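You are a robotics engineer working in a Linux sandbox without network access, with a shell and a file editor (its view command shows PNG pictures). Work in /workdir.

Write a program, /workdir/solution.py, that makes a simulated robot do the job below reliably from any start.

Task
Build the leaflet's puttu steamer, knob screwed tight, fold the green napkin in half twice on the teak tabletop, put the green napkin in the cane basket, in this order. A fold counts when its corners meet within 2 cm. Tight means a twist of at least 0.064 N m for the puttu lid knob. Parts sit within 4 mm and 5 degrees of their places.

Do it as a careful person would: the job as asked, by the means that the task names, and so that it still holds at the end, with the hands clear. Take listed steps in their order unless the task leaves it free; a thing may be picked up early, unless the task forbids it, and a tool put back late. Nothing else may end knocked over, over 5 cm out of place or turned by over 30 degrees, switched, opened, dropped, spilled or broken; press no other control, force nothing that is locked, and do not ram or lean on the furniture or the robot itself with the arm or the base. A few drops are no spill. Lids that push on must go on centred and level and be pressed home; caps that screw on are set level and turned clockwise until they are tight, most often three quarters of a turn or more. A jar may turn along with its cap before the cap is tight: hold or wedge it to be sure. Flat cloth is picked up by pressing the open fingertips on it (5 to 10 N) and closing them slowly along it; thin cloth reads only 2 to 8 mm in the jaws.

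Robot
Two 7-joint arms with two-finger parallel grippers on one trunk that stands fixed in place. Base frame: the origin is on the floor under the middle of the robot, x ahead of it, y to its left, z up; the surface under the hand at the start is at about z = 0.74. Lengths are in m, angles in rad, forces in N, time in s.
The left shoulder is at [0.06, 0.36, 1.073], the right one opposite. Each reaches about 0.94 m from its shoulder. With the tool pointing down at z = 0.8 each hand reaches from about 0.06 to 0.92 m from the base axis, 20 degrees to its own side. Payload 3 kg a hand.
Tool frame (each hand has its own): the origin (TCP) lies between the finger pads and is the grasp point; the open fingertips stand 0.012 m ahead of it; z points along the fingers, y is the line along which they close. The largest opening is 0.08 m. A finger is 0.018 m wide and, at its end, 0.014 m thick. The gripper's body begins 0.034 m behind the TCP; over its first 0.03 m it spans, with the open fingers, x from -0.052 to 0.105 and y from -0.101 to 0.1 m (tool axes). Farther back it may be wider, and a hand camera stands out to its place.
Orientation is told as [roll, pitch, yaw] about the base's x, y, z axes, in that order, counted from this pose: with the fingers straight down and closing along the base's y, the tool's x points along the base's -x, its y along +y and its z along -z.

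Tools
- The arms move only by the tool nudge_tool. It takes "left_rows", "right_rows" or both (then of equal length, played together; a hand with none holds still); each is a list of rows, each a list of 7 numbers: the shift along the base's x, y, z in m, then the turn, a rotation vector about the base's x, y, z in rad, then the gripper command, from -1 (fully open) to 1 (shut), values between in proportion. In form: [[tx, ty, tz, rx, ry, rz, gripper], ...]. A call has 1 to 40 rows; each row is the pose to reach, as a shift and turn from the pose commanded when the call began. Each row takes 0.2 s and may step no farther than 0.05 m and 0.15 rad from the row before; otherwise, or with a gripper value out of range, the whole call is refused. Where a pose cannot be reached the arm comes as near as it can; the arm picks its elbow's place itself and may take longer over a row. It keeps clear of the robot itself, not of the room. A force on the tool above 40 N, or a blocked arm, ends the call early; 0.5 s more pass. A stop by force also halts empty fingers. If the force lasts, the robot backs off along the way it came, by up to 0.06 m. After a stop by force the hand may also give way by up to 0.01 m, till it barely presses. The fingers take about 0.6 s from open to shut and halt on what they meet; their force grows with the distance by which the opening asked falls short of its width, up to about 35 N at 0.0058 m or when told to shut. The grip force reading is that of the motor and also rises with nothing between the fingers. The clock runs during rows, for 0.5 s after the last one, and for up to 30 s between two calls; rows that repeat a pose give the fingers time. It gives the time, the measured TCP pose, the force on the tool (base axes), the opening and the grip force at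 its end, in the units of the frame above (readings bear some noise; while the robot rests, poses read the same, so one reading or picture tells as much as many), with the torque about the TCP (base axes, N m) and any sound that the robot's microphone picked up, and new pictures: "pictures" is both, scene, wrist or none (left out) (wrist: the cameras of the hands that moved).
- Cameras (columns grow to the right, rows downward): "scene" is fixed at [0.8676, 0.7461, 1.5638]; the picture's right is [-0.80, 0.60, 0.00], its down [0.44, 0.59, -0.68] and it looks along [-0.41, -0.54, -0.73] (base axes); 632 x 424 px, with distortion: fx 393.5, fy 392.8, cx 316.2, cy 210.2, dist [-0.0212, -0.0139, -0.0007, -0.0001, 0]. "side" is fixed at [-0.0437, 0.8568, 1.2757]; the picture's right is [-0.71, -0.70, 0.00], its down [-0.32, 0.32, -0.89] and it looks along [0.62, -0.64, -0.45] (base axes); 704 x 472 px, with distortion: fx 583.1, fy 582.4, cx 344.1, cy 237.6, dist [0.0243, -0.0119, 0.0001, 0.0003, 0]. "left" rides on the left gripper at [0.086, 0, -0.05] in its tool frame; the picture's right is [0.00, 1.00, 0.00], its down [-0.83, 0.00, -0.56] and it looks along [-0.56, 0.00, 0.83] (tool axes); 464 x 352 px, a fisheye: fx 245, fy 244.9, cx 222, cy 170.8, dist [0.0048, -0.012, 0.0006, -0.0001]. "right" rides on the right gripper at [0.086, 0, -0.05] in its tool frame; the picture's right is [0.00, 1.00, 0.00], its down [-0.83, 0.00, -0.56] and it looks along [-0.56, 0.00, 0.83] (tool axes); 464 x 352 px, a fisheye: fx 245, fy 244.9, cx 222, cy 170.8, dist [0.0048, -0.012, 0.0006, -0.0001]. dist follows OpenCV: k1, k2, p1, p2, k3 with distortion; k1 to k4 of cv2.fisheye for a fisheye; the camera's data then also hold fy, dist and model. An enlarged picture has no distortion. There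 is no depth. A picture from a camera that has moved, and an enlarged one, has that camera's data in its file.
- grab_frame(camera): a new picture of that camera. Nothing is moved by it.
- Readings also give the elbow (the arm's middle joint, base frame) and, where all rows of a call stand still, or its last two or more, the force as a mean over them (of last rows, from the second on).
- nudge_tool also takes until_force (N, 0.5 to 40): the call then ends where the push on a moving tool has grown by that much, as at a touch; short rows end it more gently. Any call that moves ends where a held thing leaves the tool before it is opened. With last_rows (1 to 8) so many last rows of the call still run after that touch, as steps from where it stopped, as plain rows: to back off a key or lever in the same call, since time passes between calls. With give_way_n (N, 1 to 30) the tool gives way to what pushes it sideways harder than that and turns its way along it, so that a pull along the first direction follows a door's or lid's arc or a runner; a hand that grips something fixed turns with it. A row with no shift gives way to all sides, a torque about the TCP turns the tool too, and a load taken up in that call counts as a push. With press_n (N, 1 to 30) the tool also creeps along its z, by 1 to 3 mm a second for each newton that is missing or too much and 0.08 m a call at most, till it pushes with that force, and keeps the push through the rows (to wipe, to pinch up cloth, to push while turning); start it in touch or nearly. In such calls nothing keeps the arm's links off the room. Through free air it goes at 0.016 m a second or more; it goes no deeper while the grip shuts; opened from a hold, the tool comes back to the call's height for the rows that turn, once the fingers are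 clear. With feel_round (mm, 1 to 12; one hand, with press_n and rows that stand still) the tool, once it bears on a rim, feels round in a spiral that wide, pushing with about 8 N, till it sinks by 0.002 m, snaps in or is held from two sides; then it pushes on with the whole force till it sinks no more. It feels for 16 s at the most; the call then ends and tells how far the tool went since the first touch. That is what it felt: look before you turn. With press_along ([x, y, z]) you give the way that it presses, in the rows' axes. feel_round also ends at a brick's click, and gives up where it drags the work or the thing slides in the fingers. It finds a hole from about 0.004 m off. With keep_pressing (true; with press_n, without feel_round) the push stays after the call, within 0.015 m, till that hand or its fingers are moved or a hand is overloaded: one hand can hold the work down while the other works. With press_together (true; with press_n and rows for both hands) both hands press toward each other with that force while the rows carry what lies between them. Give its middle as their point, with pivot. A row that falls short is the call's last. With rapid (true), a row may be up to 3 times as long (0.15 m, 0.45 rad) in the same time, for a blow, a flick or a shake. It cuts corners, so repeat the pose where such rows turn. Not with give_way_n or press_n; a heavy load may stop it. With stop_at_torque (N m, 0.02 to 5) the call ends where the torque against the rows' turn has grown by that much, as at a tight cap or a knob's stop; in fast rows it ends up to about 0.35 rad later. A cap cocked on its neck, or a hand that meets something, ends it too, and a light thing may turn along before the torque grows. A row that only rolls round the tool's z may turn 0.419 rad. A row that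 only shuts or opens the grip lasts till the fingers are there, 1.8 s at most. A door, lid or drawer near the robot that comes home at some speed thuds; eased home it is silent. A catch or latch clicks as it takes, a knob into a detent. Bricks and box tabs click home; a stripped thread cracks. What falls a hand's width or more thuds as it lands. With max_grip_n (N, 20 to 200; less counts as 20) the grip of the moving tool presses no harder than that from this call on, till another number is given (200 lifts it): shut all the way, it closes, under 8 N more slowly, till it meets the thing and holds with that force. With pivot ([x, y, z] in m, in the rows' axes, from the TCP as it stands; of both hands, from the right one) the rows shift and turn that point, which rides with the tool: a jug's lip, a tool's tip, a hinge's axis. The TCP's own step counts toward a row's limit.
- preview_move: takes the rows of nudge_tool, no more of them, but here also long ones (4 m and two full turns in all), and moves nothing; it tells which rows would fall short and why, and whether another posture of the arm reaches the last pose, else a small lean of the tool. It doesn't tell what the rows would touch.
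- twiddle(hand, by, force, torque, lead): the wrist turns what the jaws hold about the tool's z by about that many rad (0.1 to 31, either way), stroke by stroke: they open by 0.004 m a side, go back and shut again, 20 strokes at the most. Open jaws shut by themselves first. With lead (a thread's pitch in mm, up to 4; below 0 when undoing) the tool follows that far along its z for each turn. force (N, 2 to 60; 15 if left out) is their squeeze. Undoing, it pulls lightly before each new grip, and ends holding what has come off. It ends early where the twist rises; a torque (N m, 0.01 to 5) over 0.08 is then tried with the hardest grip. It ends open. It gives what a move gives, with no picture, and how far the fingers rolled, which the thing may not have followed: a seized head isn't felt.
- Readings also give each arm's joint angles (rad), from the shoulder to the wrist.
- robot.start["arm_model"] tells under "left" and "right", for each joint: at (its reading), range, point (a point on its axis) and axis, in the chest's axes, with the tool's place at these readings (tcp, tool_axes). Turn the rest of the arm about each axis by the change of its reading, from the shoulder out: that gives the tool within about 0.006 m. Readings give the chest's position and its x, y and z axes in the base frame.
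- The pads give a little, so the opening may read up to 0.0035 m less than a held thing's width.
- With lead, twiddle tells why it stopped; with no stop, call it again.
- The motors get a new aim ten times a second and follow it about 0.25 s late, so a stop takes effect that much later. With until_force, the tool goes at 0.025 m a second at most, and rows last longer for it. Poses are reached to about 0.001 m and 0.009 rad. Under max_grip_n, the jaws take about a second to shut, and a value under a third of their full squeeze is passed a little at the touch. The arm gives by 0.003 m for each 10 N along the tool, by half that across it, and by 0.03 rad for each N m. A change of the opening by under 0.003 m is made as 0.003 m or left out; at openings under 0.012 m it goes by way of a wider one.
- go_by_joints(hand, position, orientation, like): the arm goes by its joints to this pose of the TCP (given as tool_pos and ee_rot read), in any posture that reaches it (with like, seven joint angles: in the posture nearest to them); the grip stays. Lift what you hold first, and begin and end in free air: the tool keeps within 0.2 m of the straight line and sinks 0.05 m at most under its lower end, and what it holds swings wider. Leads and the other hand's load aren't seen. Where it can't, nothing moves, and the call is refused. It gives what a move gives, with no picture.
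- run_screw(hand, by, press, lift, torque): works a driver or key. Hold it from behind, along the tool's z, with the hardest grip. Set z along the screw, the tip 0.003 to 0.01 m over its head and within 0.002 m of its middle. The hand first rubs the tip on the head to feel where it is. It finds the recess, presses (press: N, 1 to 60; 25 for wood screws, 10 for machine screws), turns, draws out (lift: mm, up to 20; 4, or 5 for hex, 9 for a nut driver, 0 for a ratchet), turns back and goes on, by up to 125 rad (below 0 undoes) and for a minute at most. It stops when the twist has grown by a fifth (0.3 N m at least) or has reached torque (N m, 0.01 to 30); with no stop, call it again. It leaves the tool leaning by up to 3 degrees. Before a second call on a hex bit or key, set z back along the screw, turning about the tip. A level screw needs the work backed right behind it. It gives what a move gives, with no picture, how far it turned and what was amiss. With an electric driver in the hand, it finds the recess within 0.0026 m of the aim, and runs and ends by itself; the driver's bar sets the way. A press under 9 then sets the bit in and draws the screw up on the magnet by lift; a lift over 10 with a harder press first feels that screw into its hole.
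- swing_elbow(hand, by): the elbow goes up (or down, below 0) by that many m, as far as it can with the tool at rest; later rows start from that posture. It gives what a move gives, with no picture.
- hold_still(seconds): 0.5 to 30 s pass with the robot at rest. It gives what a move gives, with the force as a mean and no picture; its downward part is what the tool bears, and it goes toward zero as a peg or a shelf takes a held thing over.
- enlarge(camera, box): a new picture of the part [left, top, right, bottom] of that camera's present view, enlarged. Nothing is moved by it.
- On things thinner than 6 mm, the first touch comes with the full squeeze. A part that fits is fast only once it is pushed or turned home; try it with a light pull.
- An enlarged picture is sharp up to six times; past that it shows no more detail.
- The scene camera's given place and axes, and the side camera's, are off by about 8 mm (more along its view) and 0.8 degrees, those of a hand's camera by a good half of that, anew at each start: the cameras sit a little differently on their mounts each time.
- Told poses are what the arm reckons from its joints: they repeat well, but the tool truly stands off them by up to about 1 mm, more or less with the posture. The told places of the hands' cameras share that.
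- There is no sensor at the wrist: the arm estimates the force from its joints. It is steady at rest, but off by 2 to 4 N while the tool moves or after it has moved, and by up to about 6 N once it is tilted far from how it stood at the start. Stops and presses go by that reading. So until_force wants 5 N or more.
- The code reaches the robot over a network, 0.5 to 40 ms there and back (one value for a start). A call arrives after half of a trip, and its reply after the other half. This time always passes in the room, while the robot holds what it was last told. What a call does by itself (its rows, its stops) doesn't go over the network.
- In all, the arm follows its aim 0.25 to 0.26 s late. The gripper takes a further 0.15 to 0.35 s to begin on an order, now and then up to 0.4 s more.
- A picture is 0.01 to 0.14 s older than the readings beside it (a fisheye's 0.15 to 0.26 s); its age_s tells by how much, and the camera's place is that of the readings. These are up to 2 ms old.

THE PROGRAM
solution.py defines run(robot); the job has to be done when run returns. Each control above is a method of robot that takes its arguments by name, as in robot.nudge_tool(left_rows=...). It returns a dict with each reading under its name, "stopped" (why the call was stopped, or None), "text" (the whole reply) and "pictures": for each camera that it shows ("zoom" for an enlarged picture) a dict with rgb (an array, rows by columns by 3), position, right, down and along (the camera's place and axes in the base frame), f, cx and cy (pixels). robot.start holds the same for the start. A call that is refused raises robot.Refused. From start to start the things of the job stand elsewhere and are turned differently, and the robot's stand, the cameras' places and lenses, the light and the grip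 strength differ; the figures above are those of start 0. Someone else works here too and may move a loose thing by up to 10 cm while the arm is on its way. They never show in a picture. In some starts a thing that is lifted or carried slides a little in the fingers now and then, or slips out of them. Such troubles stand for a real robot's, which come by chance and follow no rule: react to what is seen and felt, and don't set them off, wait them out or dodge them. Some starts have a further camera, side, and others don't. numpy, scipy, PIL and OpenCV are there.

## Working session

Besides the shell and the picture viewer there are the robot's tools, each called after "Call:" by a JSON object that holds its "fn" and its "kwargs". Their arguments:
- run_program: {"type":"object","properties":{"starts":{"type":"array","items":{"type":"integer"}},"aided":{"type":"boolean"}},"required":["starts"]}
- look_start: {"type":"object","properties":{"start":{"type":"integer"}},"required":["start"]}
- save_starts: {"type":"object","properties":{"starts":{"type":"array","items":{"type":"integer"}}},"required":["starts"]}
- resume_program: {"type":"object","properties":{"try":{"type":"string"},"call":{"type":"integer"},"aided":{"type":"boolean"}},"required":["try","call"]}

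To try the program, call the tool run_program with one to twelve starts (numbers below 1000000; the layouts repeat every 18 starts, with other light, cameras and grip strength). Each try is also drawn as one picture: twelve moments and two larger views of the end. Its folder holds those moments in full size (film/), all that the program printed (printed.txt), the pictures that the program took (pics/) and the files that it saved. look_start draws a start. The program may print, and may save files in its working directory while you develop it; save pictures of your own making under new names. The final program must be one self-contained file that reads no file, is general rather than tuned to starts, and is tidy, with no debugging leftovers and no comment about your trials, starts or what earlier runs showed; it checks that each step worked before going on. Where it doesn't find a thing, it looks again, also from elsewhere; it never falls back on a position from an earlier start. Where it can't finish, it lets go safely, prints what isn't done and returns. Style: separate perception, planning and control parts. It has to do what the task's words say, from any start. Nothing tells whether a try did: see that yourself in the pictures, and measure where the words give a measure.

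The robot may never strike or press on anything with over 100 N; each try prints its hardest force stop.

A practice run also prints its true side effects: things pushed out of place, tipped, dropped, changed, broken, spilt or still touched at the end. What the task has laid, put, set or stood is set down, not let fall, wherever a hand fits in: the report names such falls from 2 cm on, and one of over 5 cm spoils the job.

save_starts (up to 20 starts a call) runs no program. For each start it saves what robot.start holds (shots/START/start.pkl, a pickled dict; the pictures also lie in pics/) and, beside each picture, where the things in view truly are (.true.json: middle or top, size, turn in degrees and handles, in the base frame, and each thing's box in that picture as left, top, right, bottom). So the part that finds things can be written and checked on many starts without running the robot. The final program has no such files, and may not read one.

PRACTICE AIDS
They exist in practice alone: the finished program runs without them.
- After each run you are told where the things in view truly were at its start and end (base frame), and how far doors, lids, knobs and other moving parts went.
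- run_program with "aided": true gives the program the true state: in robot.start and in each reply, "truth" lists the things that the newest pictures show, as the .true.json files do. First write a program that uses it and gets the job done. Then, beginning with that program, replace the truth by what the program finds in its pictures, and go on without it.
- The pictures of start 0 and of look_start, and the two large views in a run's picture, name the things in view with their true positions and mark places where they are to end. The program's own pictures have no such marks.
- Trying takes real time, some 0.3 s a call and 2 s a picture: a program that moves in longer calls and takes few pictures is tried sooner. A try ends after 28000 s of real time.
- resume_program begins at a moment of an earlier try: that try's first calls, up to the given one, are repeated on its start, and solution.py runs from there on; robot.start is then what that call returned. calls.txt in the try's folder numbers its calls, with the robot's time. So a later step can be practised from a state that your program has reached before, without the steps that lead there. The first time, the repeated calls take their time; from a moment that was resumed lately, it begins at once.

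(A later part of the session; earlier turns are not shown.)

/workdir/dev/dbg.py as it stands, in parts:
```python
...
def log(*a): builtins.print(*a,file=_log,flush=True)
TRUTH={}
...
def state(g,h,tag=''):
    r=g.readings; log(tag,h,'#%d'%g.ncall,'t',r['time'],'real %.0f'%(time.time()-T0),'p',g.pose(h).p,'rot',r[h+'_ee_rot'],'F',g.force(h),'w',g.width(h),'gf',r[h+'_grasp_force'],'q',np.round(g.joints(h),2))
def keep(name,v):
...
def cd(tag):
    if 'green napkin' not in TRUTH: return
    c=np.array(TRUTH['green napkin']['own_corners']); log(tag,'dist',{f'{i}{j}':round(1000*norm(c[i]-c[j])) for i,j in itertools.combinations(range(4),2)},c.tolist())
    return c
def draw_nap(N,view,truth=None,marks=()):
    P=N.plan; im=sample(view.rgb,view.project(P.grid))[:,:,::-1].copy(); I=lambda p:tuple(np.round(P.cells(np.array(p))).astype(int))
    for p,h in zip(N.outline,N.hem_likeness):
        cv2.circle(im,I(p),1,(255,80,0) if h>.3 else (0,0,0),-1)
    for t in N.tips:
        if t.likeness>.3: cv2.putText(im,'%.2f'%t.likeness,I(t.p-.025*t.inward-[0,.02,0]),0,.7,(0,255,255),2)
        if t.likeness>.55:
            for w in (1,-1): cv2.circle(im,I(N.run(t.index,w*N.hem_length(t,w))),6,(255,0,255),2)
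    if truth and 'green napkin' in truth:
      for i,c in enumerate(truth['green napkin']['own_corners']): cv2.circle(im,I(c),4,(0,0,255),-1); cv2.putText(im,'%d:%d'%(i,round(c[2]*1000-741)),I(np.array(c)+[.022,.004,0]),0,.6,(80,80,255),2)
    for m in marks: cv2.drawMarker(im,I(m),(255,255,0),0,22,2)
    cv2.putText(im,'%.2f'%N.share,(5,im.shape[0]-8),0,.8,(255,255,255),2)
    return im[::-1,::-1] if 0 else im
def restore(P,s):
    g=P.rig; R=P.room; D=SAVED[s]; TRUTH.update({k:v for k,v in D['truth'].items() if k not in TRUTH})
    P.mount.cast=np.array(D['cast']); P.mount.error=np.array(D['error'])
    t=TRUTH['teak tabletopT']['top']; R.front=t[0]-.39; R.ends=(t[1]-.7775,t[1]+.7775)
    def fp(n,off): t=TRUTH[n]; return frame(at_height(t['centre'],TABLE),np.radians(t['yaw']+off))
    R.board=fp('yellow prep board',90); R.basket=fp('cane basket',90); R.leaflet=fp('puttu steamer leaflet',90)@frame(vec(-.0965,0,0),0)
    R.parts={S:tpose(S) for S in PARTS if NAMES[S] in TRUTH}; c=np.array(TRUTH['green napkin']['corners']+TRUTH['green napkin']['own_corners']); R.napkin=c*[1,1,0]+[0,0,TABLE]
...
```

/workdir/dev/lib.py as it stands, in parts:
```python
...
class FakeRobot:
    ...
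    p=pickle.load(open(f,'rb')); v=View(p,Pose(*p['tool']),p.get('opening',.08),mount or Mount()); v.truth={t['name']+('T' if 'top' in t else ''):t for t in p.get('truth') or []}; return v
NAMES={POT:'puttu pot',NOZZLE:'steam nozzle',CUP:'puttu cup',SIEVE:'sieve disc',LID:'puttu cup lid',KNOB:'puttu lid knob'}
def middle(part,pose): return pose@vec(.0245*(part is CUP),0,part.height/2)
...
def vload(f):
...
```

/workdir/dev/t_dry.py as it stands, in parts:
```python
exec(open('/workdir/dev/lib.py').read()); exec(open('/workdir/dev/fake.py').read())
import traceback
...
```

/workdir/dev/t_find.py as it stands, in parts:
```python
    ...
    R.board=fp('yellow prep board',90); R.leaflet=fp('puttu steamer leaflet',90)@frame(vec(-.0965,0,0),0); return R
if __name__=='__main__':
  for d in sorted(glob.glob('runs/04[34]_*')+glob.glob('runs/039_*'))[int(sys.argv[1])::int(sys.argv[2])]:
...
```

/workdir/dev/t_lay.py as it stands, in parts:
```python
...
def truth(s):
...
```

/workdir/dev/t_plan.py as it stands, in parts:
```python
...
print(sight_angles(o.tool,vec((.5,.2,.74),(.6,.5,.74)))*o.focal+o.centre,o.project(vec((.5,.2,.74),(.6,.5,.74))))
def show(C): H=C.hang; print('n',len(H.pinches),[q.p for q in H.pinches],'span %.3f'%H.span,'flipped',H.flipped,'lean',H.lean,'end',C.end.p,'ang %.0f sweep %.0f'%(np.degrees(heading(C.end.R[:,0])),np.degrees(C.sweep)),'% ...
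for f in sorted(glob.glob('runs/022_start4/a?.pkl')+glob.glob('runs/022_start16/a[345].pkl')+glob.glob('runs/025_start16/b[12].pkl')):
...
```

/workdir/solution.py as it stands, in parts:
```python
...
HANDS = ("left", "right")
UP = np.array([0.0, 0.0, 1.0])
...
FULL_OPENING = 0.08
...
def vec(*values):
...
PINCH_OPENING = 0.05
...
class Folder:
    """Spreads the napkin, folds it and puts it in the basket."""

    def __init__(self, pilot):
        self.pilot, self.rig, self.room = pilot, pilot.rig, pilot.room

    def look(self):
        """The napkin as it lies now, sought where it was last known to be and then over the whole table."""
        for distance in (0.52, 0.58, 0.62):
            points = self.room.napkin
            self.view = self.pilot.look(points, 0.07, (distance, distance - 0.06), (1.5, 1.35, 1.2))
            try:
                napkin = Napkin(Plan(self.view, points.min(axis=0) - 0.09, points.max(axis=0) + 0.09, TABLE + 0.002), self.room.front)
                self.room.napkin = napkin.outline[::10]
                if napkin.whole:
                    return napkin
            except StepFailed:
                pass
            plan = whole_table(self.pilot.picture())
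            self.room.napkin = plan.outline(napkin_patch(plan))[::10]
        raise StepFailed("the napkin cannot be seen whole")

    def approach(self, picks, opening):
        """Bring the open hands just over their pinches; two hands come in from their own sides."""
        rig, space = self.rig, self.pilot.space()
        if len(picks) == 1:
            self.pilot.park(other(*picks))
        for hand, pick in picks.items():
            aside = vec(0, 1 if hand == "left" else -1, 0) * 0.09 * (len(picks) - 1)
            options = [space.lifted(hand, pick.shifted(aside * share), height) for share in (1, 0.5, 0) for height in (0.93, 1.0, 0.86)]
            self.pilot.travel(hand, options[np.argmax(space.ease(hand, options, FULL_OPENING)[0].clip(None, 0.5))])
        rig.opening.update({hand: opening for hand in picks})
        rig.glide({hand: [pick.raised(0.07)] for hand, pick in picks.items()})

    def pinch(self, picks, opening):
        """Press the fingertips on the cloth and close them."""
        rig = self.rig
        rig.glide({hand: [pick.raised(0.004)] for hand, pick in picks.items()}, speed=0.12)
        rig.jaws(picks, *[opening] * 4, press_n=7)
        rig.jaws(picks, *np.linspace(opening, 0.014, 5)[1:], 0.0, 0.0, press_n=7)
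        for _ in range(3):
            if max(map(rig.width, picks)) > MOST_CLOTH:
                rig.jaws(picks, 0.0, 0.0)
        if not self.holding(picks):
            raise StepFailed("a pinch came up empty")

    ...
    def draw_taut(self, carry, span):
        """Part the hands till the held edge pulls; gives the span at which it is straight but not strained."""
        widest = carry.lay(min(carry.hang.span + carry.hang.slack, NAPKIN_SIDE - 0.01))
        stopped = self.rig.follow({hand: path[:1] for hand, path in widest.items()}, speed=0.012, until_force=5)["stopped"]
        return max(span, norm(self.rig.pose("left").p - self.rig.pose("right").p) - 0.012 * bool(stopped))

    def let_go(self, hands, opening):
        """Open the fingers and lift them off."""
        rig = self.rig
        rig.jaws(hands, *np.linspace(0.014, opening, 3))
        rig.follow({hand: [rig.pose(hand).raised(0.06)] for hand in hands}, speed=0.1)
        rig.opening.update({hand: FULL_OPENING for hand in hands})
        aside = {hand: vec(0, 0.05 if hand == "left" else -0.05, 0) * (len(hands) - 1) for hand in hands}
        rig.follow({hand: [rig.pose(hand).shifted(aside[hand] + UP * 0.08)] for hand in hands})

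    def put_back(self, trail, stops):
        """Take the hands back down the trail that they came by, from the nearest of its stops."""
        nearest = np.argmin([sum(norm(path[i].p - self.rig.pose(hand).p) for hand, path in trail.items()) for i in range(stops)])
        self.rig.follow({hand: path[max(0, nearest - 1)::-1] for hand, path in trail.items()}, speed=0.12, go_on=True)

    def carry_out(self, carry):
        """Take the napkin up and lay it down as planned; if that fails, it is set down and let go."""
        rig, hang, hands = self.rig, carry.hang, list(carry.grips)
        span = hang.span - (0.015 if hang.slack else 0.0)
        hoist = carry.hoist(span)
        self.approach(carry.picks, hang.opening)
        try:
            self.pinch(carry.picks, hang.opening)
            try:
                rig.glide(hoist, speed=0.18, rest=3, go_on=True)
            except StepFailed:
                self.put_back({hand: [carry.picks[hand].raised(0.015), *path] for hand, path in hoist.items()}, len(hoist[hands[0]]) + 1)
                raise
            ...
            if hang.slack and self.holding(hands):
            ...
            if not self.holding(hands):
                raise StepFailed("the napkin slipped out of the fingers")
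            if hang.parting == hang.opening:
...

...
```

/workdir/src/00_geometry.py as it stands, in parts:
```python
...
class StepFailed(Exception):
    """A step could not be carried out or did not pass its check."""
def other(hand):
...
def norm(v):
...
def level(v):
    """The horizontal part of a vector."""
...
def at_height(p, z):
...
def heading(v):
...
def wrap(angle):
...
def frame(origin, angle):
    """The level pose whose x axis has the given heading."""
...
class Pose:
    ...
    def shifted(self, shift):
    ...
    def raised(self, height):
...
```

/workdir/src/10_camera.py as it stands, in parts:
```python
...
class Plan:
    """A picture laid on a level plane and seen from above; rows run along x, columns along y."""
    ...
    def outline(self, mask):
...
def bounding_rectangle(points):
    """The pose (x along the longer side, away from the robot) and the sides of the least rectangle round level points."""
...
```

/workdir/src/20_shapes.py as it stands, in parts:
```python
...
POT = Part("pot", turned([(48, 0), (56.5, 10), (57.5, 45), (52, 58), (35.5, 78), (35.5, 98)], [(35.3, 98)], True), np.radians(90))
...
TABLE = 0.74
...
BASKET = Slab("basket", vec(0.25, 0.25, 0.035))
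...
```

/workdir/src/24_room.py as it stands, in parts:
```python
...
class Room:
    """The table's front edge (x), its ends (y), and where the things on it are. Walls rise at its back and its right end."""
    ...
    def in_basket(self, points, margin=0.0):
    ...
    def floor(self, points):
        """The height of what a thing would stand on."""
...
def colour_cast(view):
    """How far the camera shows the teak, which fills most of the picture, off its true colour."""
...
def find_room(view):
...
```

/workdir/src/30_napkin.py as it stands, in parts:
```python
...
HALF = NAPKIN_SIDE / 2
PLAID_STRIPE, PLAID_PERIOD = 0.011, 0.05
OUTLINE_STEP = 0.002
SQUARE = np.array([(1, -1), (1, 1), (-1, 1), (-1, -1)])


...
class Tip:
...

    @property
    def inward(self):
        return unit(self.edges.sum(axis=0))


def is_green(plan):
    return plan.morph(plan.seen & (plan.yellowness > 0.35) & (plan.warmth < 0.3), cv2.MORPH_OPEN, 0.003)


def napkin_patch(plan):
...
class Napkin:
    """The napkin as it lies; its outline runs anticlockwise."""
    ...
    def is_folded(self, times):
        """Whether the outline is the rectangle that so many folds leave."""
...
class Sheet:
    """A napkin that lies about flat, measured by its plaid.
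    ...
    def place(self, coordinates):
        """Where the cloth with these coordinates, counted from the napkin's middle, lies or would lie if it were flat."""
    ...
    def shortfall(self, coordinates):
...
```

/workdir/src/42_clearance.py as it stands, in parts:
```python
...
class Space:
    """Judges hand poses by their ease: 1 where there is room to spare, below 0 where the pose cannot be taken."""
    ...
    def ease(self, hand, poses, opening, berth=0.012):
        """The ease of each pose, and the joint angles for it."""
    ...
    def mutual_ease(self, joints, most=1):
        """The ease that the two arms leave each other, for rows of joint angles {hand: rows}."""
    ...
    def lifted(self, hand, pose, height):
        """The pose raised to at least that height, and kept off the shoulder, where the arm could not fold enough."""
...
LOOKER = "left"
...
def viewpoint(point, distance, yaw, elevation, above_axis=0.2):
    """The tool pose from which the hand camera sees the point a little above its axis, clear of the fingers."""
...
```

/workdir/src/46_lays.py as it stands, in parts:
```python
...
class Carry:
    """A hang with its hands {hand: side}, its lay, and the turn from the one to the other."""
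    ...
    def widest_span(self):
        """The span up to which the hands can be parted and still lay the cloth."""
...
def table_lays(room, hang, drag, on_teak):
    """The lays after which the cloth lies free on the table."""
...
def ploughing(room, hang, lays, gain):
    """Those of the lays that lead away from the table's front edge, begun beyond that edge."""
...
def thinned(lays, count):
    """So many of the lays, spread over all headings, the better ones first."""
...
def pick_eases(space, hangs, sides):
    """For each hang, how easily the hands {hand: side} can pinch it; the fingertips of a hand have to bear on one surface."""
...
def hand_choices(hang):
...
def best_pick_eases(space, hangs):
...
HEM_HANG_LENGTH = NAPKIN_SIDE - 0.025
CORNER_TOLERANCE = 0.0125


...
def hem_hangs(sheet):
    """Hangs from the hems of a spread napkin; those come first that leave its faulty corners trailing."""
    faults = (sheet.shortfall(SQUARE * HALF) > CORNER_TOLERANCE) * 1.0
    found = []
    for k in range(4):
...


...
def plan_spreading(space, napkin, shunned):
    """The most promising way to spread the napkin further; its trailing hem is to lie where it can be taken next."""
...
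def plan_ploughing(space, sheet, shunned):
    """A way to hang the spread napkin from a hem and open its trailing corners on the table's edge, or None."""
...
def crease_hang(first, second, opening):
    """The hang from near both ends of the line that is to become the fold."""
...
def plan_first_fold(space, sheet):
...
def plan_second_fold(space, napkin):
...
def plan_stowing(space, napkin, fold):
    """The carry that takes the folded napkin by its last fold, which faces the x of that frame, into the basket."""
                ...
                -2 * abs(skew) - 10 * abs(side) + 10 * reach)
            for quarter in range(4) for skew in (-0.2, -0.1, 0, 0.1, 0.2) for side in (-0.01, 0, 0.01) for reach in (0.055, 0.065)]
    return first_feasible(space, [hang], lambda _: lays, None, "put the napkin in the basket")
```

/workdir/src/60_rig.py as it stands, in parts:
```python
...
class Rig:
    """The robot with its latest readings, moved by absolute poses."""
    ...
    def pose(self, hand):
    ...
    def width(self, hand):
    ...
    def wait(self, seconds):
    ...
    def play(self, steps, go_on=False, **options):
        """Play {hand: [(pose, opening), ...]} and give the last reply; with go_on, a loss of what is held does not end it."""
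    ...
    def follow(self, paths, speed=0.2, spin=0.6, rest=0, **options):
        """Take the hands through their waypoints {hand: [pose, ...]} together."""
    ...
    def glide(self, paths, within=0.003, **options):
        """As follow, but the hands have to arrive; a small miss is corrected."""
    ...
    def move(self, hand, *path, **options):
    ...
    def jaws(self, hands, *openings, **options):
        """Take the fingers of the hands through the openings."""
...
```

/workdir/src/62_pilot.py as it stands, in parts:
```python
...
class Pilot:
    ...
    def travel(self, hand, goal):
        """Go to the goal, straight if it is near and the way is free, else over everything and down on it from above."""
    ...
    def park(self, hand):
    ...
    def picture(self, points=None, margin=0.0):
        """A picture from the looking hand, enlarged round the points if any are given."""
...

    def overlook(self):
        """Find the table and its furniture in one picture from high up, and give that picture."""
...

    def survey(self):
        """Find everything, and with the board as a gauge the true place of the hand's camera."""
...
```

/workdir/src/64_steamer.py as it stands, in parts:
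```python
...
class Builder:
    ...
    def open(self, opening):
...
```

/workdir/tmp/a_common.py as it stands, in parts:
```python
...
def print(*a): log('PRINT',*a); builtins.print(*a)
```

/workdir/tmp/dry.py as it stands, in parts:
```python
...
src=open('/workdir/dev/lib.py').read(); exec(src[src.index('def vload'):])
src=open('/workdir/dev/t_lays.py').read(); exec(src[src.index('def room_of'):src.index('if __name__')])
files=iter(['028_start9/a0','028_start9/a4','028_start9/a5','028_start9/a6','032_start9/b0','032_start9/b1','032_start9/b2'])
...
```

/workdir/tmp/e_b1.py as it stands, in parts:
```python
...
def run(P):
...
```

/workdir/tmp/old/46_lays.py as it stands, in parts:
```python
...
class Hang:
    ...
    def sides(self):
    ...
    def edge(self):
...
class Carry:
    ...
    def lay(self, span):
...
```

```bash
cd /workdir; python3 - <<'E'
s=open('src/46_lays.py').read()
s=s.replace("for reach in (0.055, 0.065)]","for reach in (0.05, 0.058)]")
s=s.replace("CORNER_TOLERANCE = 0.0125\n","").replace("    faults = (sheet.shortfall(SQUARE * HALF) > CORNER_TOLERANCE) * 1.0\n","    faults = sheet.faults * 1.0\n")
open('src/46_lays.py','w').write(s)
s=open('src/30_napkin.py').read()
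s=s.replace("OUTLINE_STEP = 0.002\n","OUTLINE_STEP = 0.002\nCORNER_TOLERANCE = 0.0125\n")
s=s.rstrip('\n')+'''

    @property
    def faults(self):
        """For each corner, whether it is turned over or under."""
        return self.shortfall(SQUARE * HALF) > CORNER_TOLERANCE


'''
open('src/30_napkin.py','w').write(s)
s=open('src/62_pilot.py').read()
a=s.index('    def overlook'); b=s.index('    def survey')
s=s[:a]+'''    def overviews(self):
        """Pictures of the whole table from high up."""
        self.park(other(LOOKER))
        for side in (0.2, 0.35, 0.05):
            self.travel(LOOKER, viewpoint(vec(0.56, side, TABLE), 0.58, np.pi, 1.5, 0.1))
            self.rig.wait(0.5)
            yield self.picture()

    def overlook(self):
        """Find the table and its furniture in one picture, and give that picture."""
        for view in self.overviews():
            try:
                self.mount.cast = colour_cast(view)
                vars(self.room).update(vars(find_room(view)))
                return view
            except StepFailed as trouble:
                print(f"Looking over the table: {trouble}.")
        raise StepFailed("the table with the board and the basket cannot be made out")

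'''+s[b:]
open('src/62_pilot.py','w').write(s)
E
cat > src/66_cloth.py <<'E'
# ---------------------------------------------------------------------------
# Control: the napkin
# ---------------------------------------------------------------------------

PINCH_FORCE, TAUT_FORCE = 7, 5
LEAST_CLOTH, MOST_CLOTH = 0.0008, 0.006
PARTING = 0.024
MOST_MOVES = 40


class Folder:
    """Spreads the napkin, folds it and puts it in the basket.

    Every move hangs the cloth from pinches and lays it down again. A fold is made by hanging it from the ends
    of the fold's line, so that the halves hang level and no corner has to be touched.
    """

    def __init__(self, pilot):
        self.pilot, self.rig, self.room = pilot, pilot.rig, pilot.room
        self.folds, self.last_fold, self.stroked, self.shunned = 0, None, False, []

    def see(self, points):
        self.view = self.pilot.look(points, 0.07, (0.52, 0.46, 0.58), (1.5, 1.35, 1.2))
        napkin = Napkin(Plan(self.view, points.min(axis=0) - 0.09, points.max(axis=0) + 0.09, TABLE + 0.002), self.room.front)
        self.room.napkin = napkin.outline[::10]
        return napkin

    def look(self):
        """The napkin as it lies now, sought where it was last known to be and then over the whole table."""
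        sightings = itertools.chain([self.room.napkin], map(rough_napkin, self.pilot.overviews()))
        for points in filter(len, sightings):
            with contextlib.suppress(StepFailed):
                for _ in range(2):
                    napkin = self.see(points)
                    if napkin.whole:
                        return napkin
                    points = self.room.napkin
        raise StepFailed("the napkin cannot be seen whole")

    def find_basket(self):
        room = self.room
        room.basket = find_basket(self.pilot.look(room.basket @ (BASKET.corners * (1.3, 1.3, 1)), 0.08, (0.52, 0.46, 0.58), (1.5, 1.35, 1.2, 1.05)))

    def approach(self, picks, opening):
        """Bring the open hands just over their pinches; two hands come in from their own sides."""
        rig, space = self.rig, self.pilot.space()
        if len(picks) == 1:
            self.pilot.park(other(*picks))
        for hand, pick in picks.items():
            aside = (vec(0, 0.06 if hand == "left" else -0.06, 0) + 0.05 * level(pick.R[:, 0])) * (len(picks) - 1)
            options = [space.lifted(hand, pick.shifted(aside * share), height) for share in (1, 0.5, 0) for height in (0.9, 0.98, 0.85)]
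            self.pilot.travel(hand, options[np.argmax(space.ease(hand, options, FULL_OPENING)[0].clip(None, 0.5))])
        rig.opening.update({hand: opening for hand in picks})
        rig.glide({hand: [pick.raised(0.06)] for hand, pick in picks.items()})

    def work_jaws(self, hands, openings, ahead, **options):
        """Take the fingers through the openings; the hands follow along ahead, so that the trailing fingers stay in place."""
        rig = self.rig
        rig.play({hand: [(rig.pose(hand).shifted(ahead * (opening - rig.opening[hand]) / 2), opening) for opening in openings] for hand in hands},
                 go_on=True, **options)

    def pinch(self, carry):
        """Press the fingertips on the cloth and close them."""
        rig, hang, picks = self.rig, carry.hang, carry.picks
        rig.glide({hand: [pick.raised(0.004)] for hand, pick in picks.items()}, speed=0.12)
        rig.jaws(picks, *[hang.opening] * 4, press_n=PINCH_FORCE)
        openings = np.linspace(hang.opening, 0.014, int(hang.opening / 0.009) + 3 * hang.pinned)[1:]
        self.work_jaws(picks, [*openings, 0.0, 0.0], hang.edge.R[:, 0] * hang.pinned, press_n=PINCH_FORCE)
        for _ in range(3):
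            if max(map(rig.width, picks)) > MOST_CLOTH:
                rig.jaws(picks, 0.0, 0.0)
        if not self.holding(picks):
            raise StepFailed("a pinch came up empty")

    def holding(self, hands):
        return all(self.rig.width(hand) > LEAST_CLOTH for hand in hands)

    def draw_taut(self, carry):
        """Part the hands till the held edge pulls; gives the span at which it is straight but not strained."""
        rig = self.rig
        tops = {hand: path[:1] for hand, path in carry.descent(carry.widest_span()).items()}
        pulled = rig.follow(tops, speed=0.02, until_force=TAUT_FORCE)["stopped"]
        return max(carry.hang.span, norm(rig.pose("left").p - rig.pose("right").p) - 0.015 * bool(pulled))

    def let_go(self, hands, ahead):
        """Open the fingers and lift them off."""
        rig = self.rig
        self.work_jaws(hands, (0.014, PARTING, PARTING), ahead)
        rig.follow({hand: [rig.pose(hand).raised(0.05)] for hand in hands}, speed=0.1)
        rig.opening.update({hand: FULL_OPENING for hand in hands})
        rig.follow({hand: [rig.pose(hand).shifted(0.04 * level(rig.pose(hand).R[:, 0]) + UP * 0.08)] for hand in hands})

    def miss(self, paths, stop):
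        return max(norm(path[stop].p - self.rig.pose(hand).p) for hand, path in paths.items())

    def put_back(self, trail):
        """Take the hands back down the trail that they came by, from the nearest of its stops."""
        nearest = min(range(len(next(iter(trail.values())))), key=lambda stop: self.miss(trail, stop))
        self.rig.follow({hand: path[max(0, nearest - 1)::-1] for hand, path in trail.items()}, speed=0.12, go_on=True)

    def carry_out(self, carry):
        """Take the napkin up and lay it down as planned; if that fails, it is set down and let go."""
        rig, hang, hands, hoist = self.rig, carry.hang, list(carry.sides), carry.hoist
        ahead = np.zeros(3)
        self.approach(carry.picks, hang.opening)
        try:
            self.pinch(carry)
            rig.follow(hoist, speed=0.16, rest=4, go_on=True)
            descent = carry.descent(self.draw_taut(carry) if hang.slack and self.holding(hands) and self.miss(hoist, -1) < 0.01 else hang.span)
            rig.follow(descent, speed=0.12, rest=1, go_on=True)
            if self.miss(descent, -1) > 0.02:
                self.put_back({hand: [carry.picks[hand].raised(0.015), *hoist[hand], *descent[hand]] for hand in hands})
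                raise StepFailed("the hands could not follow their way")
            self.room.napkin, ahead = carry.lay.end @ hang.footprint, carry.lay.end.R[:, 0]
            if not self.holding(hands):
                raise StepFailed("the napkin slipped out of the fingers")
        finally:
            self.let_go(hands, ahead)

    def stroke(self, hand, path):
        rig = self.rig
        self.approach({hand: path[0]}, 0.0)
        try:
            rig.move(hand, path[0], within=0.001, speed=0.06)
            rig.follow({hand: [path[1], path[1].raised(0.05)]}, speed=0.05)
        finally:
            rig.opening[hand] = FULL_OPENING
            rig.follow({hand: [rig.pose(hand).raised(0.05)]})

    def relay(self, carry):
        """Lay the napkin out anew; a hang that fails is not tried again till another one has worked."""
        self.shunned.append(carry.hang)
        self.stroked = False
        self.carry_out(carry)
        self.shunned = []

    def improve(self, napkin):
        """One move on a napkin that is not folded: spread it, open its corners or, once it is flat, fold it."""
        space = self.pilot.space()
        if not napkin.is_folded(0):
            return self.relay(plan_spreading(space, napkin, self.shunned))
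        sheet = Sheet(napkin)
        if not sheet.faults.any():
            self.carry_out(plan_first_fold(space, sheet))
            self.folds = 1
        elif not self.stroked:
            self.stroked = True
            for stroke in filter(None, (plan_stroke(space, sheet, corner) for corner in np.flatnonzero(sheet.faults))):
                self.stroke(*stroke)
        else:
            self.relay(plan_ploughing(space, sheet, self.shunned) or plan_spreading(space, napkin, self.shunned))

    def advance(self):
        """Look at the napkin and make the next move; tells whether it lies folded in the basket."""
        napkin = self.look()
        if self.folds and not napkin.is_folded(self.folds):
            print("The napkin does not lie neatly folded, so it is spread again.")
            self.folds = 0
        if self.folds == 0:
            self.improve(napkin)
        elif self.folds == 1:
            carry = plan_second_fold(self.pilot.space(), napkin)
            self.carry_out(carry)
            self.folds, self.last_fold = 2, carry.lay.end
        else:
            self.find_basket()
            if self.room.in_basket(napkin.outline).all():
                return True
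            carry = plan_stowing(self.pilot.space(), napkin, self.last_fold)
            self.carry_out(carry)
            self.last_fold = carry.lay.end
        return False

    def fold_and_stow(self):
        for _ in range(MOST_MOVES):
            try:
                if self.advance():
                    return
            except StepFailed as trouble:
                print(f"Handling the napkin: {trouble}.")
        raise StepFailed("the napkin did not come to lie folded in the basket")


E
cat > tmp/c_common.py <<'E'
SH={'n':0}
def dists():
    c=np.array(TRUTH['green napkin']['own_corners']); return c,sorted(round(1000*norm(c[i]-c[j])) for i,j in itertools.combinations(range(4),2))
_look=Folder.look
def look(F):
    KEEP[0]=False; N=_look(F); SH['n']+=1; name=SH['name']='n%02d'%SH['n']; SH['N']=N; SH['view']=F.view; keep(name,F.view); extra=''
    c,d=dists() if 'green napkin' in TRUTH else (None,None)
    if N.is_folded(0) and c is not None:
        S=Sheet(N); ideal=S.place(SQUARE*HALF); k=[int(np.argmin(norm(c-p))) for p in ideal]
        extra='sheet '+' '.join('%d:s%.0f/d%.0f/z%.0f'%(k[i],1000*s,1000*norm(level(c[k[i]]-ideal[i])),1000*(c[k[i],2]-F.room.floor(c[k[i]]))-1) for i,s in sorted(enumerate(S.shortfall(SQUARE*HALF)),key=lambda e:k[e[0]]))
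    cv2.imwrite(name+'.png',draw_nap(N,F.view,TRUTH))
    log('LOOK',name,'share %.2f'%N.share,'folds',F.folds,int(N.is_folded(F.folds)),'d',d,'rect',np.round(bounding_rectangle(N.outline)[1],3),extra,'#%d'%F.rig.ncall,'t',F.rig.readings['time'],'real %.0f'%(time.time()-T0)); return N
Folder.look=look
_co=Folder.carry_out
def carry_out(F,C):
    name=SH['name']; H=C.hang; im=draw_nap(SH['N'],SH['view'],TRUTH,list(H.points)); D=lambda q:np.degrees(heading(q.R[:,0]))
    kind='plough' if C.lay.plough else 'stow' if H.pinned else 'fold' if H.length<.2 else 'one' if not H.span else 'thru' if H.slack>.041 else 'hem'
    log(' PLAN',kind,'span %.3f'%H.span,'pick %.0f'%D(H.edge),'end',C.lay.end.p[:2]-[F.room.front,0],'ang %.0f sweep %.0f run %.2f'%(D(C.lay.end),np.degrees(C.sweep),C.lay.run),C.sides)
    cv2.putText(im,'%s %.0f>%.0f'%(kind,D(H.edge),D(C.lay.end)),(90,im.shape[0]-8),0,.8,(255,255,255),2); cv2.imwrite(name+'.png',im)
    _co(F,C)
Folder.carry_out=carry_out
_taut=Folder.draw_taut
def taut(s,c):
    r=_taut(s,c); log('  taut %.3f -> %.3f'%(c.hang.span,r)); return r
Folder.draw_taut=taut
_pinch=Folder.pinch
def pinch(s,c):
    try: _pinch(s,c)
    finally: log('  pinch',[s.rig.width(h) for h in c.sides],'z',[round(1000*(s.rig.pose(h).p[2]-c.picks[h].p[2]),1) for h in c.sides],'#%d'%s.rig.ncall)
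Folder.pinch=pinch
_stroke=Folder.stroke
def stroke(s,h,p):
    log(' STROKE',h,p[1].p); _stroke(s,h,p)
Folder.stroke=stroke
E
sed -i 's/^        if t.likeness>.55:$//; /cv2.circle(im,I(N.run(t.index,w\*N.hem_length/d' dev/dbg.py
cat > dev/t_lays.py <<'E'
exec(open('/workdir/dev/lib.py').read())
def room_of(T):
    R=Room(); t=T['teak tabletopT']['top']; R.front=t[0]-.39; R.ends=(t[1]-.7775,t[1]+.7775)
    fp=lambda n,off: frame(at_height(T[n]['centre'],TABLE),np.radians(T[n]['yaw']+off))
    R.board=fp('yellow prep board',90); R.basket=fp('cane basket',90); R.leaflet=fp('puttu steamer leaflet',90)@frame(vec(-.0965,0,0),0)
    R.parts={POT:Pose(np.array(T['puttu pot']['centre'])-UP*.049,np.eye(3))}; return R
def nap(v,R):
    c=np.array(v.truth['green napkin']['corners']+v.truth['green napkin']['own_corners'])
    return Napkin(Plan(v,c.min(0)-.09,c.max(0)+.09,TABLE+.002),R.front)
src=open('/workdir/dev/dbg.py').read(); exec(src[src.index('def draw_nap'):src.index('def restore')])
if __name__=='__main__':
  os.makedirs('/workdir/tmp/pl',exist_ok=True); os.system('rm -f /workdir/tmp/pl/*')
  for n,f in enumerate(sys.argv[1:]):
    v=vload(f); R=room_of(v.truth); N=nap(v,R); S=Space(Rig(FakeRobot(0)).arms,R); t=time.time(); D=lambda q:np.degrees(heading(q.R[:,0]))
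    try:
        if N.is_folded(2): C=plan_stowing(S,N,bounding_rectangle(N.outline)[0])
        elif N.is_folded(1): C=plan_second_fold(S,N)
        elif N.is_folded(0):
            sh=Sheet(N); C=(plan_ploughing(S,sh,[]) or plan_spreading(S,N,[])) if sh.faults.any() else plan_first_fold(S,sh)
            print('   faults',sh.faults*1,[(plan_stroke(S,sh,k) or '-')[0] for k in np.flatnonzero(sh.faults)])
        else: C=plan_spreading(S,N,[])
        H=C.hang; kind='plough' if C.lay.plough else 'stow' if H.pinned else 'fold' if H.length<.2 else 'one' if not H.span else 'thru' if H.slack>.041 else 'hem'
        print(f[9:],'%.2f'%N.share,kind,'span %.3f widest %.3f'%(H.span,C.widest_span()),'pick %.0f'%D(H.edge),C.lay.end.p[:2]-[R.front,0],'%.0f merit %.1f'%(D(C.lay.end),C.lay.merit),'%.1fs'%(time.time()-t),flush=True)
        im=draw_nap(N,v,v.truth,list(H.points)); cv2.putText(im,'%s %.0f>%.0f'%(kind,D(H.edge),D(C.lay.end)),(90,im.shape[0]-8),0,.8,(255,255,255),2); cv2.imwrite('/workdir/tmp/pl/%02d.png'%n,im)
    except StepFailed as e: print(f,e)
E
python3 dev/t_lays.py runs/034_start{0,3,9,13}/n0[1-6]?.vw 2>&1 | tail -40
```

```text
start0/n01a.vw 0.18 plough span 0.132 widest 0.172 pick 2 [0.4311 0.0151] -8 merit -0.1 2.1s
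start0/n02a.vw 0.43 plough span 0.246 widest 0.286 pick 9 [0.3875 0.057 ] 0 merit 1.2 1.7s
start0/n03a.vw 0.71 hem span 0.134 widest 0.174 pick 149 [0.0825 0.057 ] 180 merit -0.1 2.3s
start0/n04a.vw 0.39 hem span 0.250 widest 0.290 pick -143 [0.1859 0.2717] 112 merit -0.8 1.7s
start0/n05a.vw 0.35 plough span 0.205 widest 0.245 pick 16 [0.4011 0.0351] -8 merit 0.9 1.6s
   faults [1 0 0 1] ['-', '-']
start0/n06a.vw 0.91 hem span 0.161 widest 0.201 pick 137 [0.205 0.259] 90 merit -0.8 2.8s
start3/n01a.vw 0.21 thru span 0.179 widest 0.300 pick 176 [0.1125 0.1095] 180 merit -0.3 1.9s
start3/n02a.vw 0.40 plough span 0.268 widest 0.420 pick 37 [0.4325 0.1095] 0 merit -0.1 1.8s
start3/n03a.vw 0.58 hem span 0.187 widest 0.227 pick -40 [ 0.2569 -0.0966] -83 merit -0.0 1.8s
start3/n04a.vw 0.58 hem span 0.175 widest 0.215 pick -95 [ 0.2569 -0.0966] -83 merit -0.0 2.3s
start3/n05a.vw 0.57 hem span 0.191 widest 0.231 pick 108 [0.2516 0.3113] 105 merit -0.7 3.3s
   faults [1 0 1 1] ['right', 'right', 'left']
start3/n06a.vw 0.93 hem span 0.263 widest 0.283 pick -176 [0.3019 0.2756] 82 merit -0.7 4.2s
start9/n01a.vw 0.21 thru span 0.139 widest 0.280 pick 168 [0.0839 0.1594] 172 merit -0.6 1.7s
start9/n02a.vw 0.24 hem span 0.126 widest 0.166 pick -125 [0.0525 0.0975] 180 merit -0.0 2.0s
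start9/n03a.vw 0.32 hem span 0.264 widest 0.304 pick -116 [0.2066 0.3793] 105 merit -0.9 1.6s
start9/n04a.vw 0.26 hem span 0.183 widest 0.223 pick 87 [0.0375 0.1175] 180 merit -0.4 3.6s
start9/n05a.vw 0.29 hem span 0.186 widest 0.226 pick -129 [0.0525 0.1175] 180 merit -0.2 1.8s
start9/n06a.vw 0.30 thru span 0.159 widest 0.289 pick -152 [0.0839 0.1594] 172 merit -0.6 1.8s
start13/n01a.vw 0.19 thru span 0.148 widest 0.284 pick -145 [0.1859 0.3567] 112 merit -1.2 1.5s
start13/n02a.vw 0.39 hem span 0.303 widest 0.343 pick -120 [0.1709 0.3567] 112 merit -1.4 1.6s
start13/n03a.vw 0.72 plough span 0.253 widest 0.293 pick -5 [0.3711 0.2839] 7 merit -0.1 1.8s
runs/034_start13/n04a.vw the hands have no room to make the first fold
start13/n05b.vw 0.48 fold span 0.144 widest 0.144 pick -180 [0.1083 0.1005] 150 merit -0.0 2.1s
start13/n06c.vw 0.28 hem span 0.126 widest 0.166 pick -93 [0.0525 0.162 ] 180 merit -0.0 2.2s
```

```bash
cd /workdir; python3 dev/tile.py 6 300 tmp/pl/*.png
```

```text
(no output)
```

View /workdir/tmp/a.png

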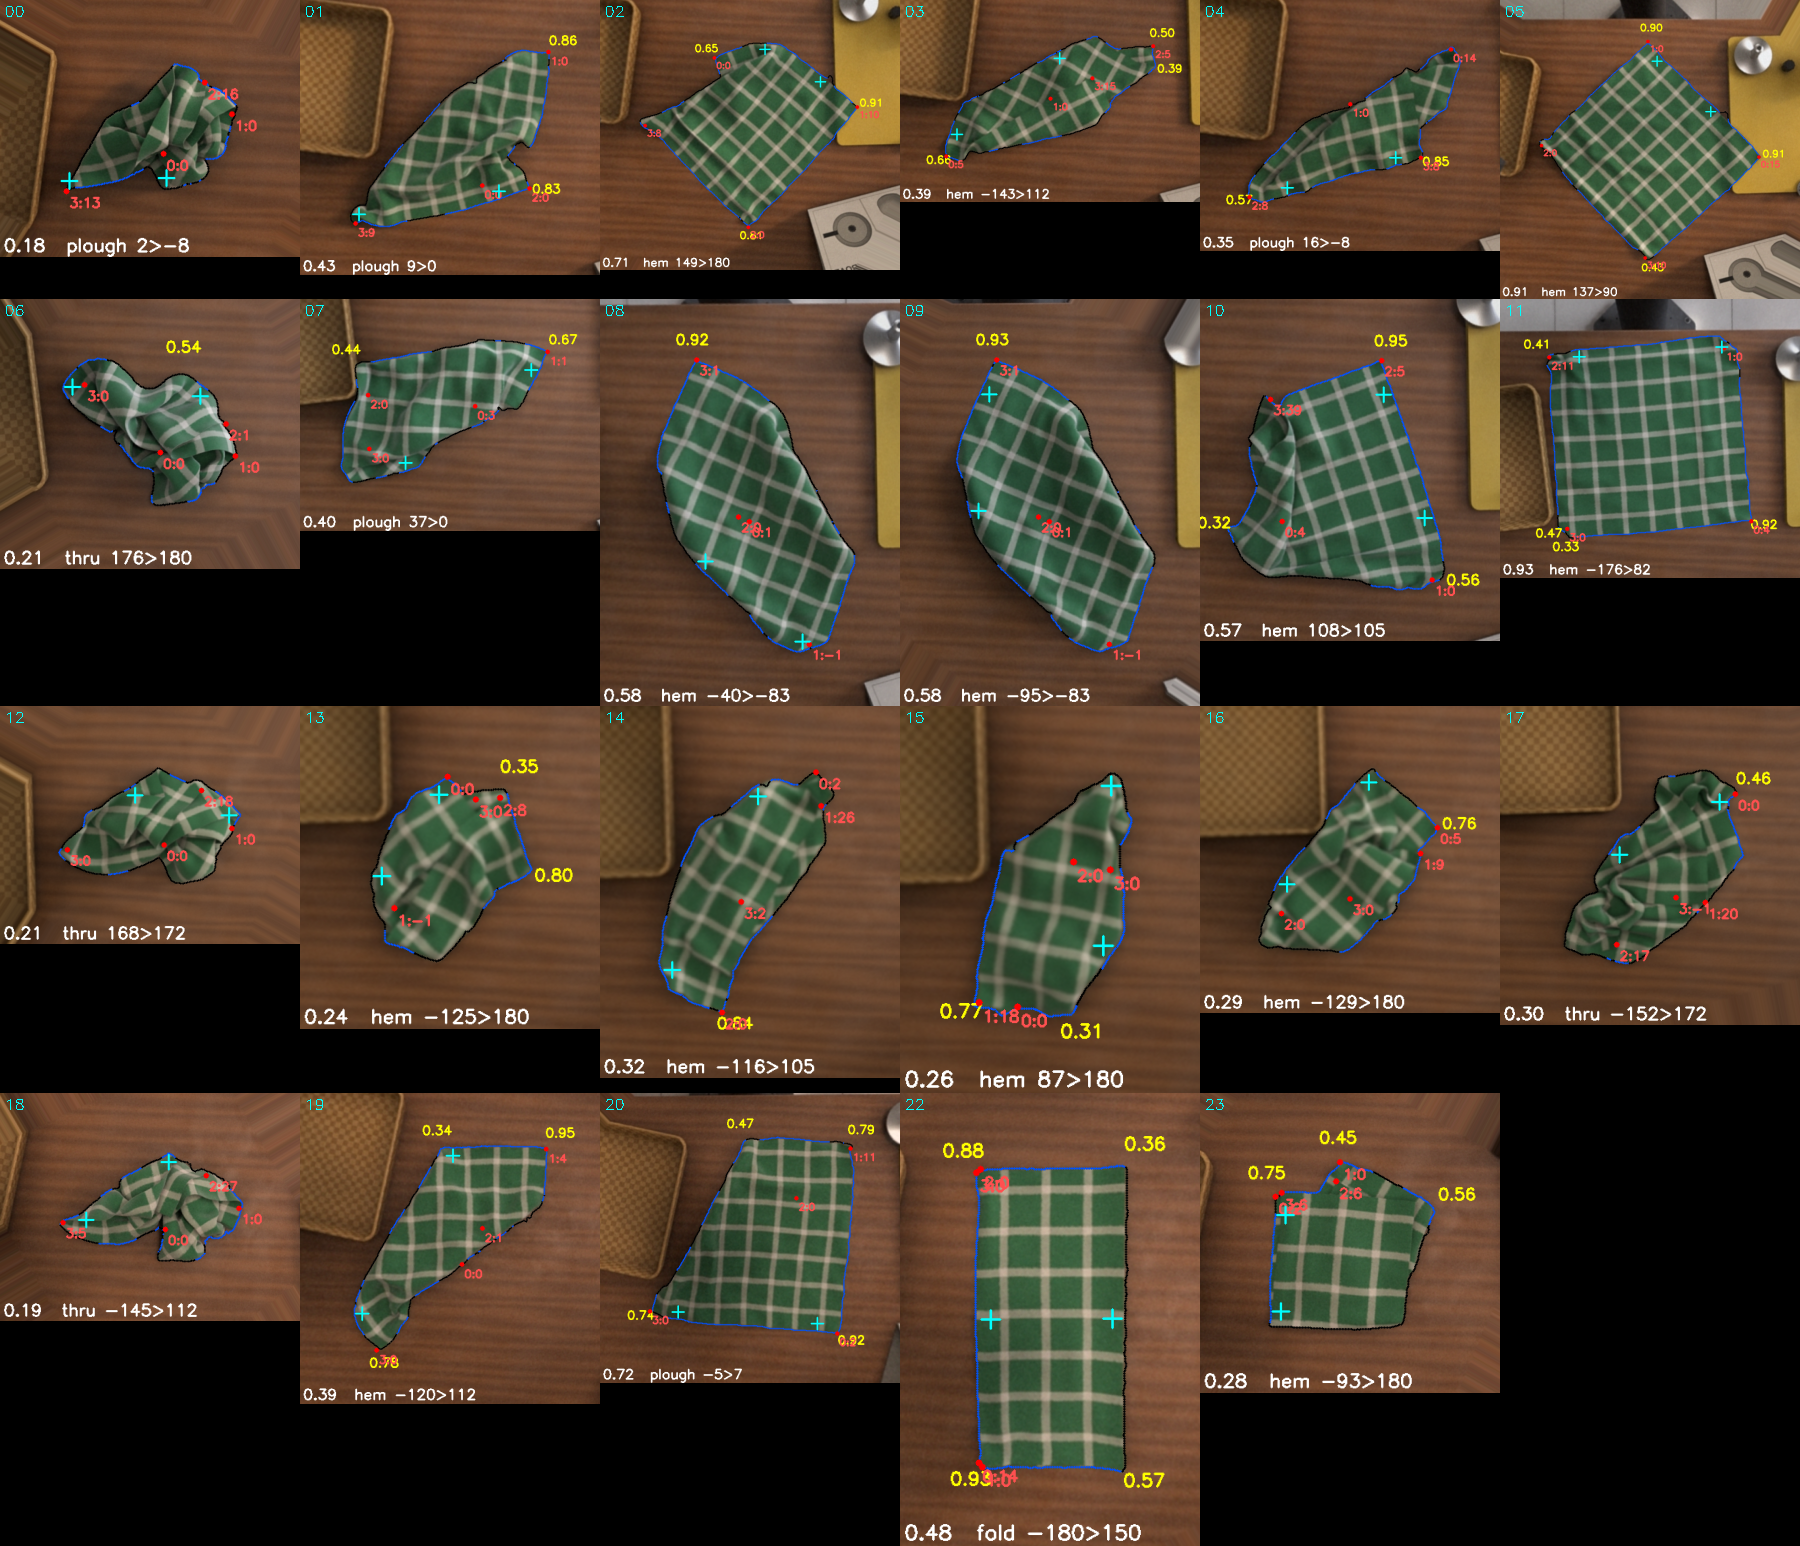

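```bash
cd /workdir; cat > tmp/d.py <<'E'
exec(open('/workdir/dev/t_lays.py').read().split("if __name__")[0])
D=lambda q:np.degrees(heading(q.R[:,0]))
v=vload('runs/034_start3/n06a.vw'); R=room_of(v.truth); N=nap(v,R); S=Space(Rig(FakeRobot(0)).arms,R); sh=Sheet(N)
print(R.front,R.board.p,R.basket.p,D(R.basket))
for H in hem_hangs(sh):
    pl=ploughing(R,H,table_lays(R,H,.03,False),0)
    print(H.points[:,:2].ravel(),'%.0f'%D(H.edge),[pick_eases(S,[H],s)[0].round(2) for s in hand_choices(H)],len(pl))
H=[h for h in hem_hangs(sh) if abs(D(h.edge))<30][0]; pl=sorted(ploughing(R,H,table_lays(R,H,.03,False),0),key=lambda l:-l.merit)
for l in pl[:6]:
    C=Carry(S,H,{'left':1,'right':-1},l,wrap(heading(l.end.R[:,0])-heading(H.edge.R[:,0]))); ho,de=C.hoist,C.descent(H.span)
    r={h:S.ease(h,ho[h]+de[h],0.) for h in HANDS}
    print(l.end.p,'%.0f'%D(l.end),l.merit.round(2),l.run.round(3)); print('  ',r['left'][0].round(1),'\n  ',r['right'][0].round(1),'\n  ',S.mutual_ease({h:r[h][1] for h in HANDS}).round(1),np.abs(np.diff(r['left'][1],axis=0)).max())
v=vload('runs/034_start13/n04a.vw'); R=room_of(v.truth); N=nap(v,R); S=Space(Rig(FakeRobot(0)).arms,R); sh=Sheet(N)
print(R.front,R.board.p,R.basket.p,D(R.basket))
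for axis in np.eye(2):
    H=crease_hang(*sh.place(np.outer((HALF, -HALF), axis)), PINCH_OPENING); print(H.points,[pick_eases(S,[H],s)[0].round(2) for s in hand_choices(H)])
    L=thinned(table_lays(R,H,FOLD_DRAG,True),260); second = crease_hang(vec(0.02, 0, 0), vec(0.02 - HALF, 0, 0), WIDE_PINCH)
    e=best_pick_eases(S,[replace(second,edge=l.end@second.edge) for l in L]); print(len(L),(e>0).sum(),sorted({round(D(l.end)) for l,x in zip(L,e) if x>0}))
E
python3 tmp/d.py
```

```text
0.29500000000000004 [0.481 0.402 0.74 ] [ 0.53  -0.283  0.74 ] 7.0
[ 0.6311  0.1594  0.6554 -0.0932] 6 [np.float64(-0.75), np.float64(-6.95)] 376
[ 0.635   0.1314  0.6529 -0.0636] 5 [np.float64(-0.75), np.float64(-6.96)] 376
[0.3446 0.1715 0.5925 0.1921] 95 [np.float64(-0.62), np.float64(1.0)] 376
[0.3729 0.1741 0.5642 0.1897] 95 [np.float64(-0.39), np.float64(1.0)] 376
[ 0.6222 -0.1316  0.3695 -0.1438] -87 [np.float64(-1.0), np.float64(-1.0)] 376
[ 0.3402 -0.1185  0.3135  0.1314] -174 [np.float64(-6.94), np.float64(0.2)] 376
[ 0.5933 -0.1335  0.3977 -0.1453] -87 [np.float64(-1.0), np.float64(-1.0)] 376
[ 0.3373 -0.09    0.3165  0.104 ] -174 [np.float64(-6.94), np.float64(0.19)] 376
[0.6825 0.0695 0.74  ] 0 0.0 0.412
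   [1. 1. 1. 1. 1. 1. 1. 1. 1. 1. 1. 1.] 
   [ 1.   1.   1.   1.   1.   1.   1.   1.   1.   1.   0.8 -0.1] 
   [1. 1. 1. 1. 1. 1. 1. 1. 1. 1. 1. 1.] 0.6046415666419744
[0.6975 0.0695 0.74  ] 0 0.0 0.428
   [1. 1. 1. 1. 1. 1. 1. 1. 1. 1. 1. 1.] 
   [1. 1. 1. 1. 1. 1. 1. 1. 1. 1. 1. 1.] 
   [1. 1. 1. 1. 1. 1. 1. 1. 1. 1. 1. 1.] 0.637072113207044
[0.7125 0.0695 0.74  ] 0 0.0 0.442
   [1. 1. 1. 1. 1. 1. 1. 1. 1. 1. 1. 1.] 
   [1. 1. 1. 1. 1. 1. 1. 1. 1. 1. 1. 1.] 
   [1. 1. 1. 1. 1. 1. 1. 1. 1. 1. 1. 1.] 0.6697160849243882
[0.7275 0.0695 0.74  ] 0 0.0 0.458
   [1. 1. 1. 1. 1. 1. 1. 1. 1. 1. 1. 1.] 
   [1. 1. 1. 1. 1. 1. 1. 1. 1. 1. 1. 1.] 
   [1. 1. 1. 1. 1. 1. 1. 1. 1. 1. 1. 1.] 0.7026557904083797
[0.7425 0.0695 0.74  ] 0 0.0 0.473
   [1. 1. 1. 1. 1. 1. 1. 1. 1. 1. 1. 1.] 
   [1. 1. 1. 1. 1. 1. 1. 1. 1. 1. 1. 1.] 
   [1. 1. 1. 1. 1. 1. 1. 1. 1. 1. 1. 1.] 0.7359780051890765
[0.7575 0.0695 0.74  ] 0 0.0 0.488
   [1. 1. 1. 1. 1. 1. 1. 1. 1. 1. 1. 1.] 
   [1. 1. 1. 1. 1. 1. 1. 1. 1. 1. 1. 1.] 
   [1. 1. 1. 1. 1. 1. 1. 1. 1. 1. 1. 1.] 0.7697761244508273
0.29500000000000004 [0.496 0.441 0.74 ] [ 0.469 -0.217  0.74 ] -13.000000000000002
[[ 0.6494  0.2469  0.74  ]
 [ 0.5504 -0.0534  0.74  ]] [np.float64(-0.17), np.float64(-6.5)]
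260 0 []
[[0.4475 0.147  0.74  ]
 [0.7428 0.0556 0.74  ]] [np.float64(-0.35), np.float64(-0.05)]
260 0 []
```

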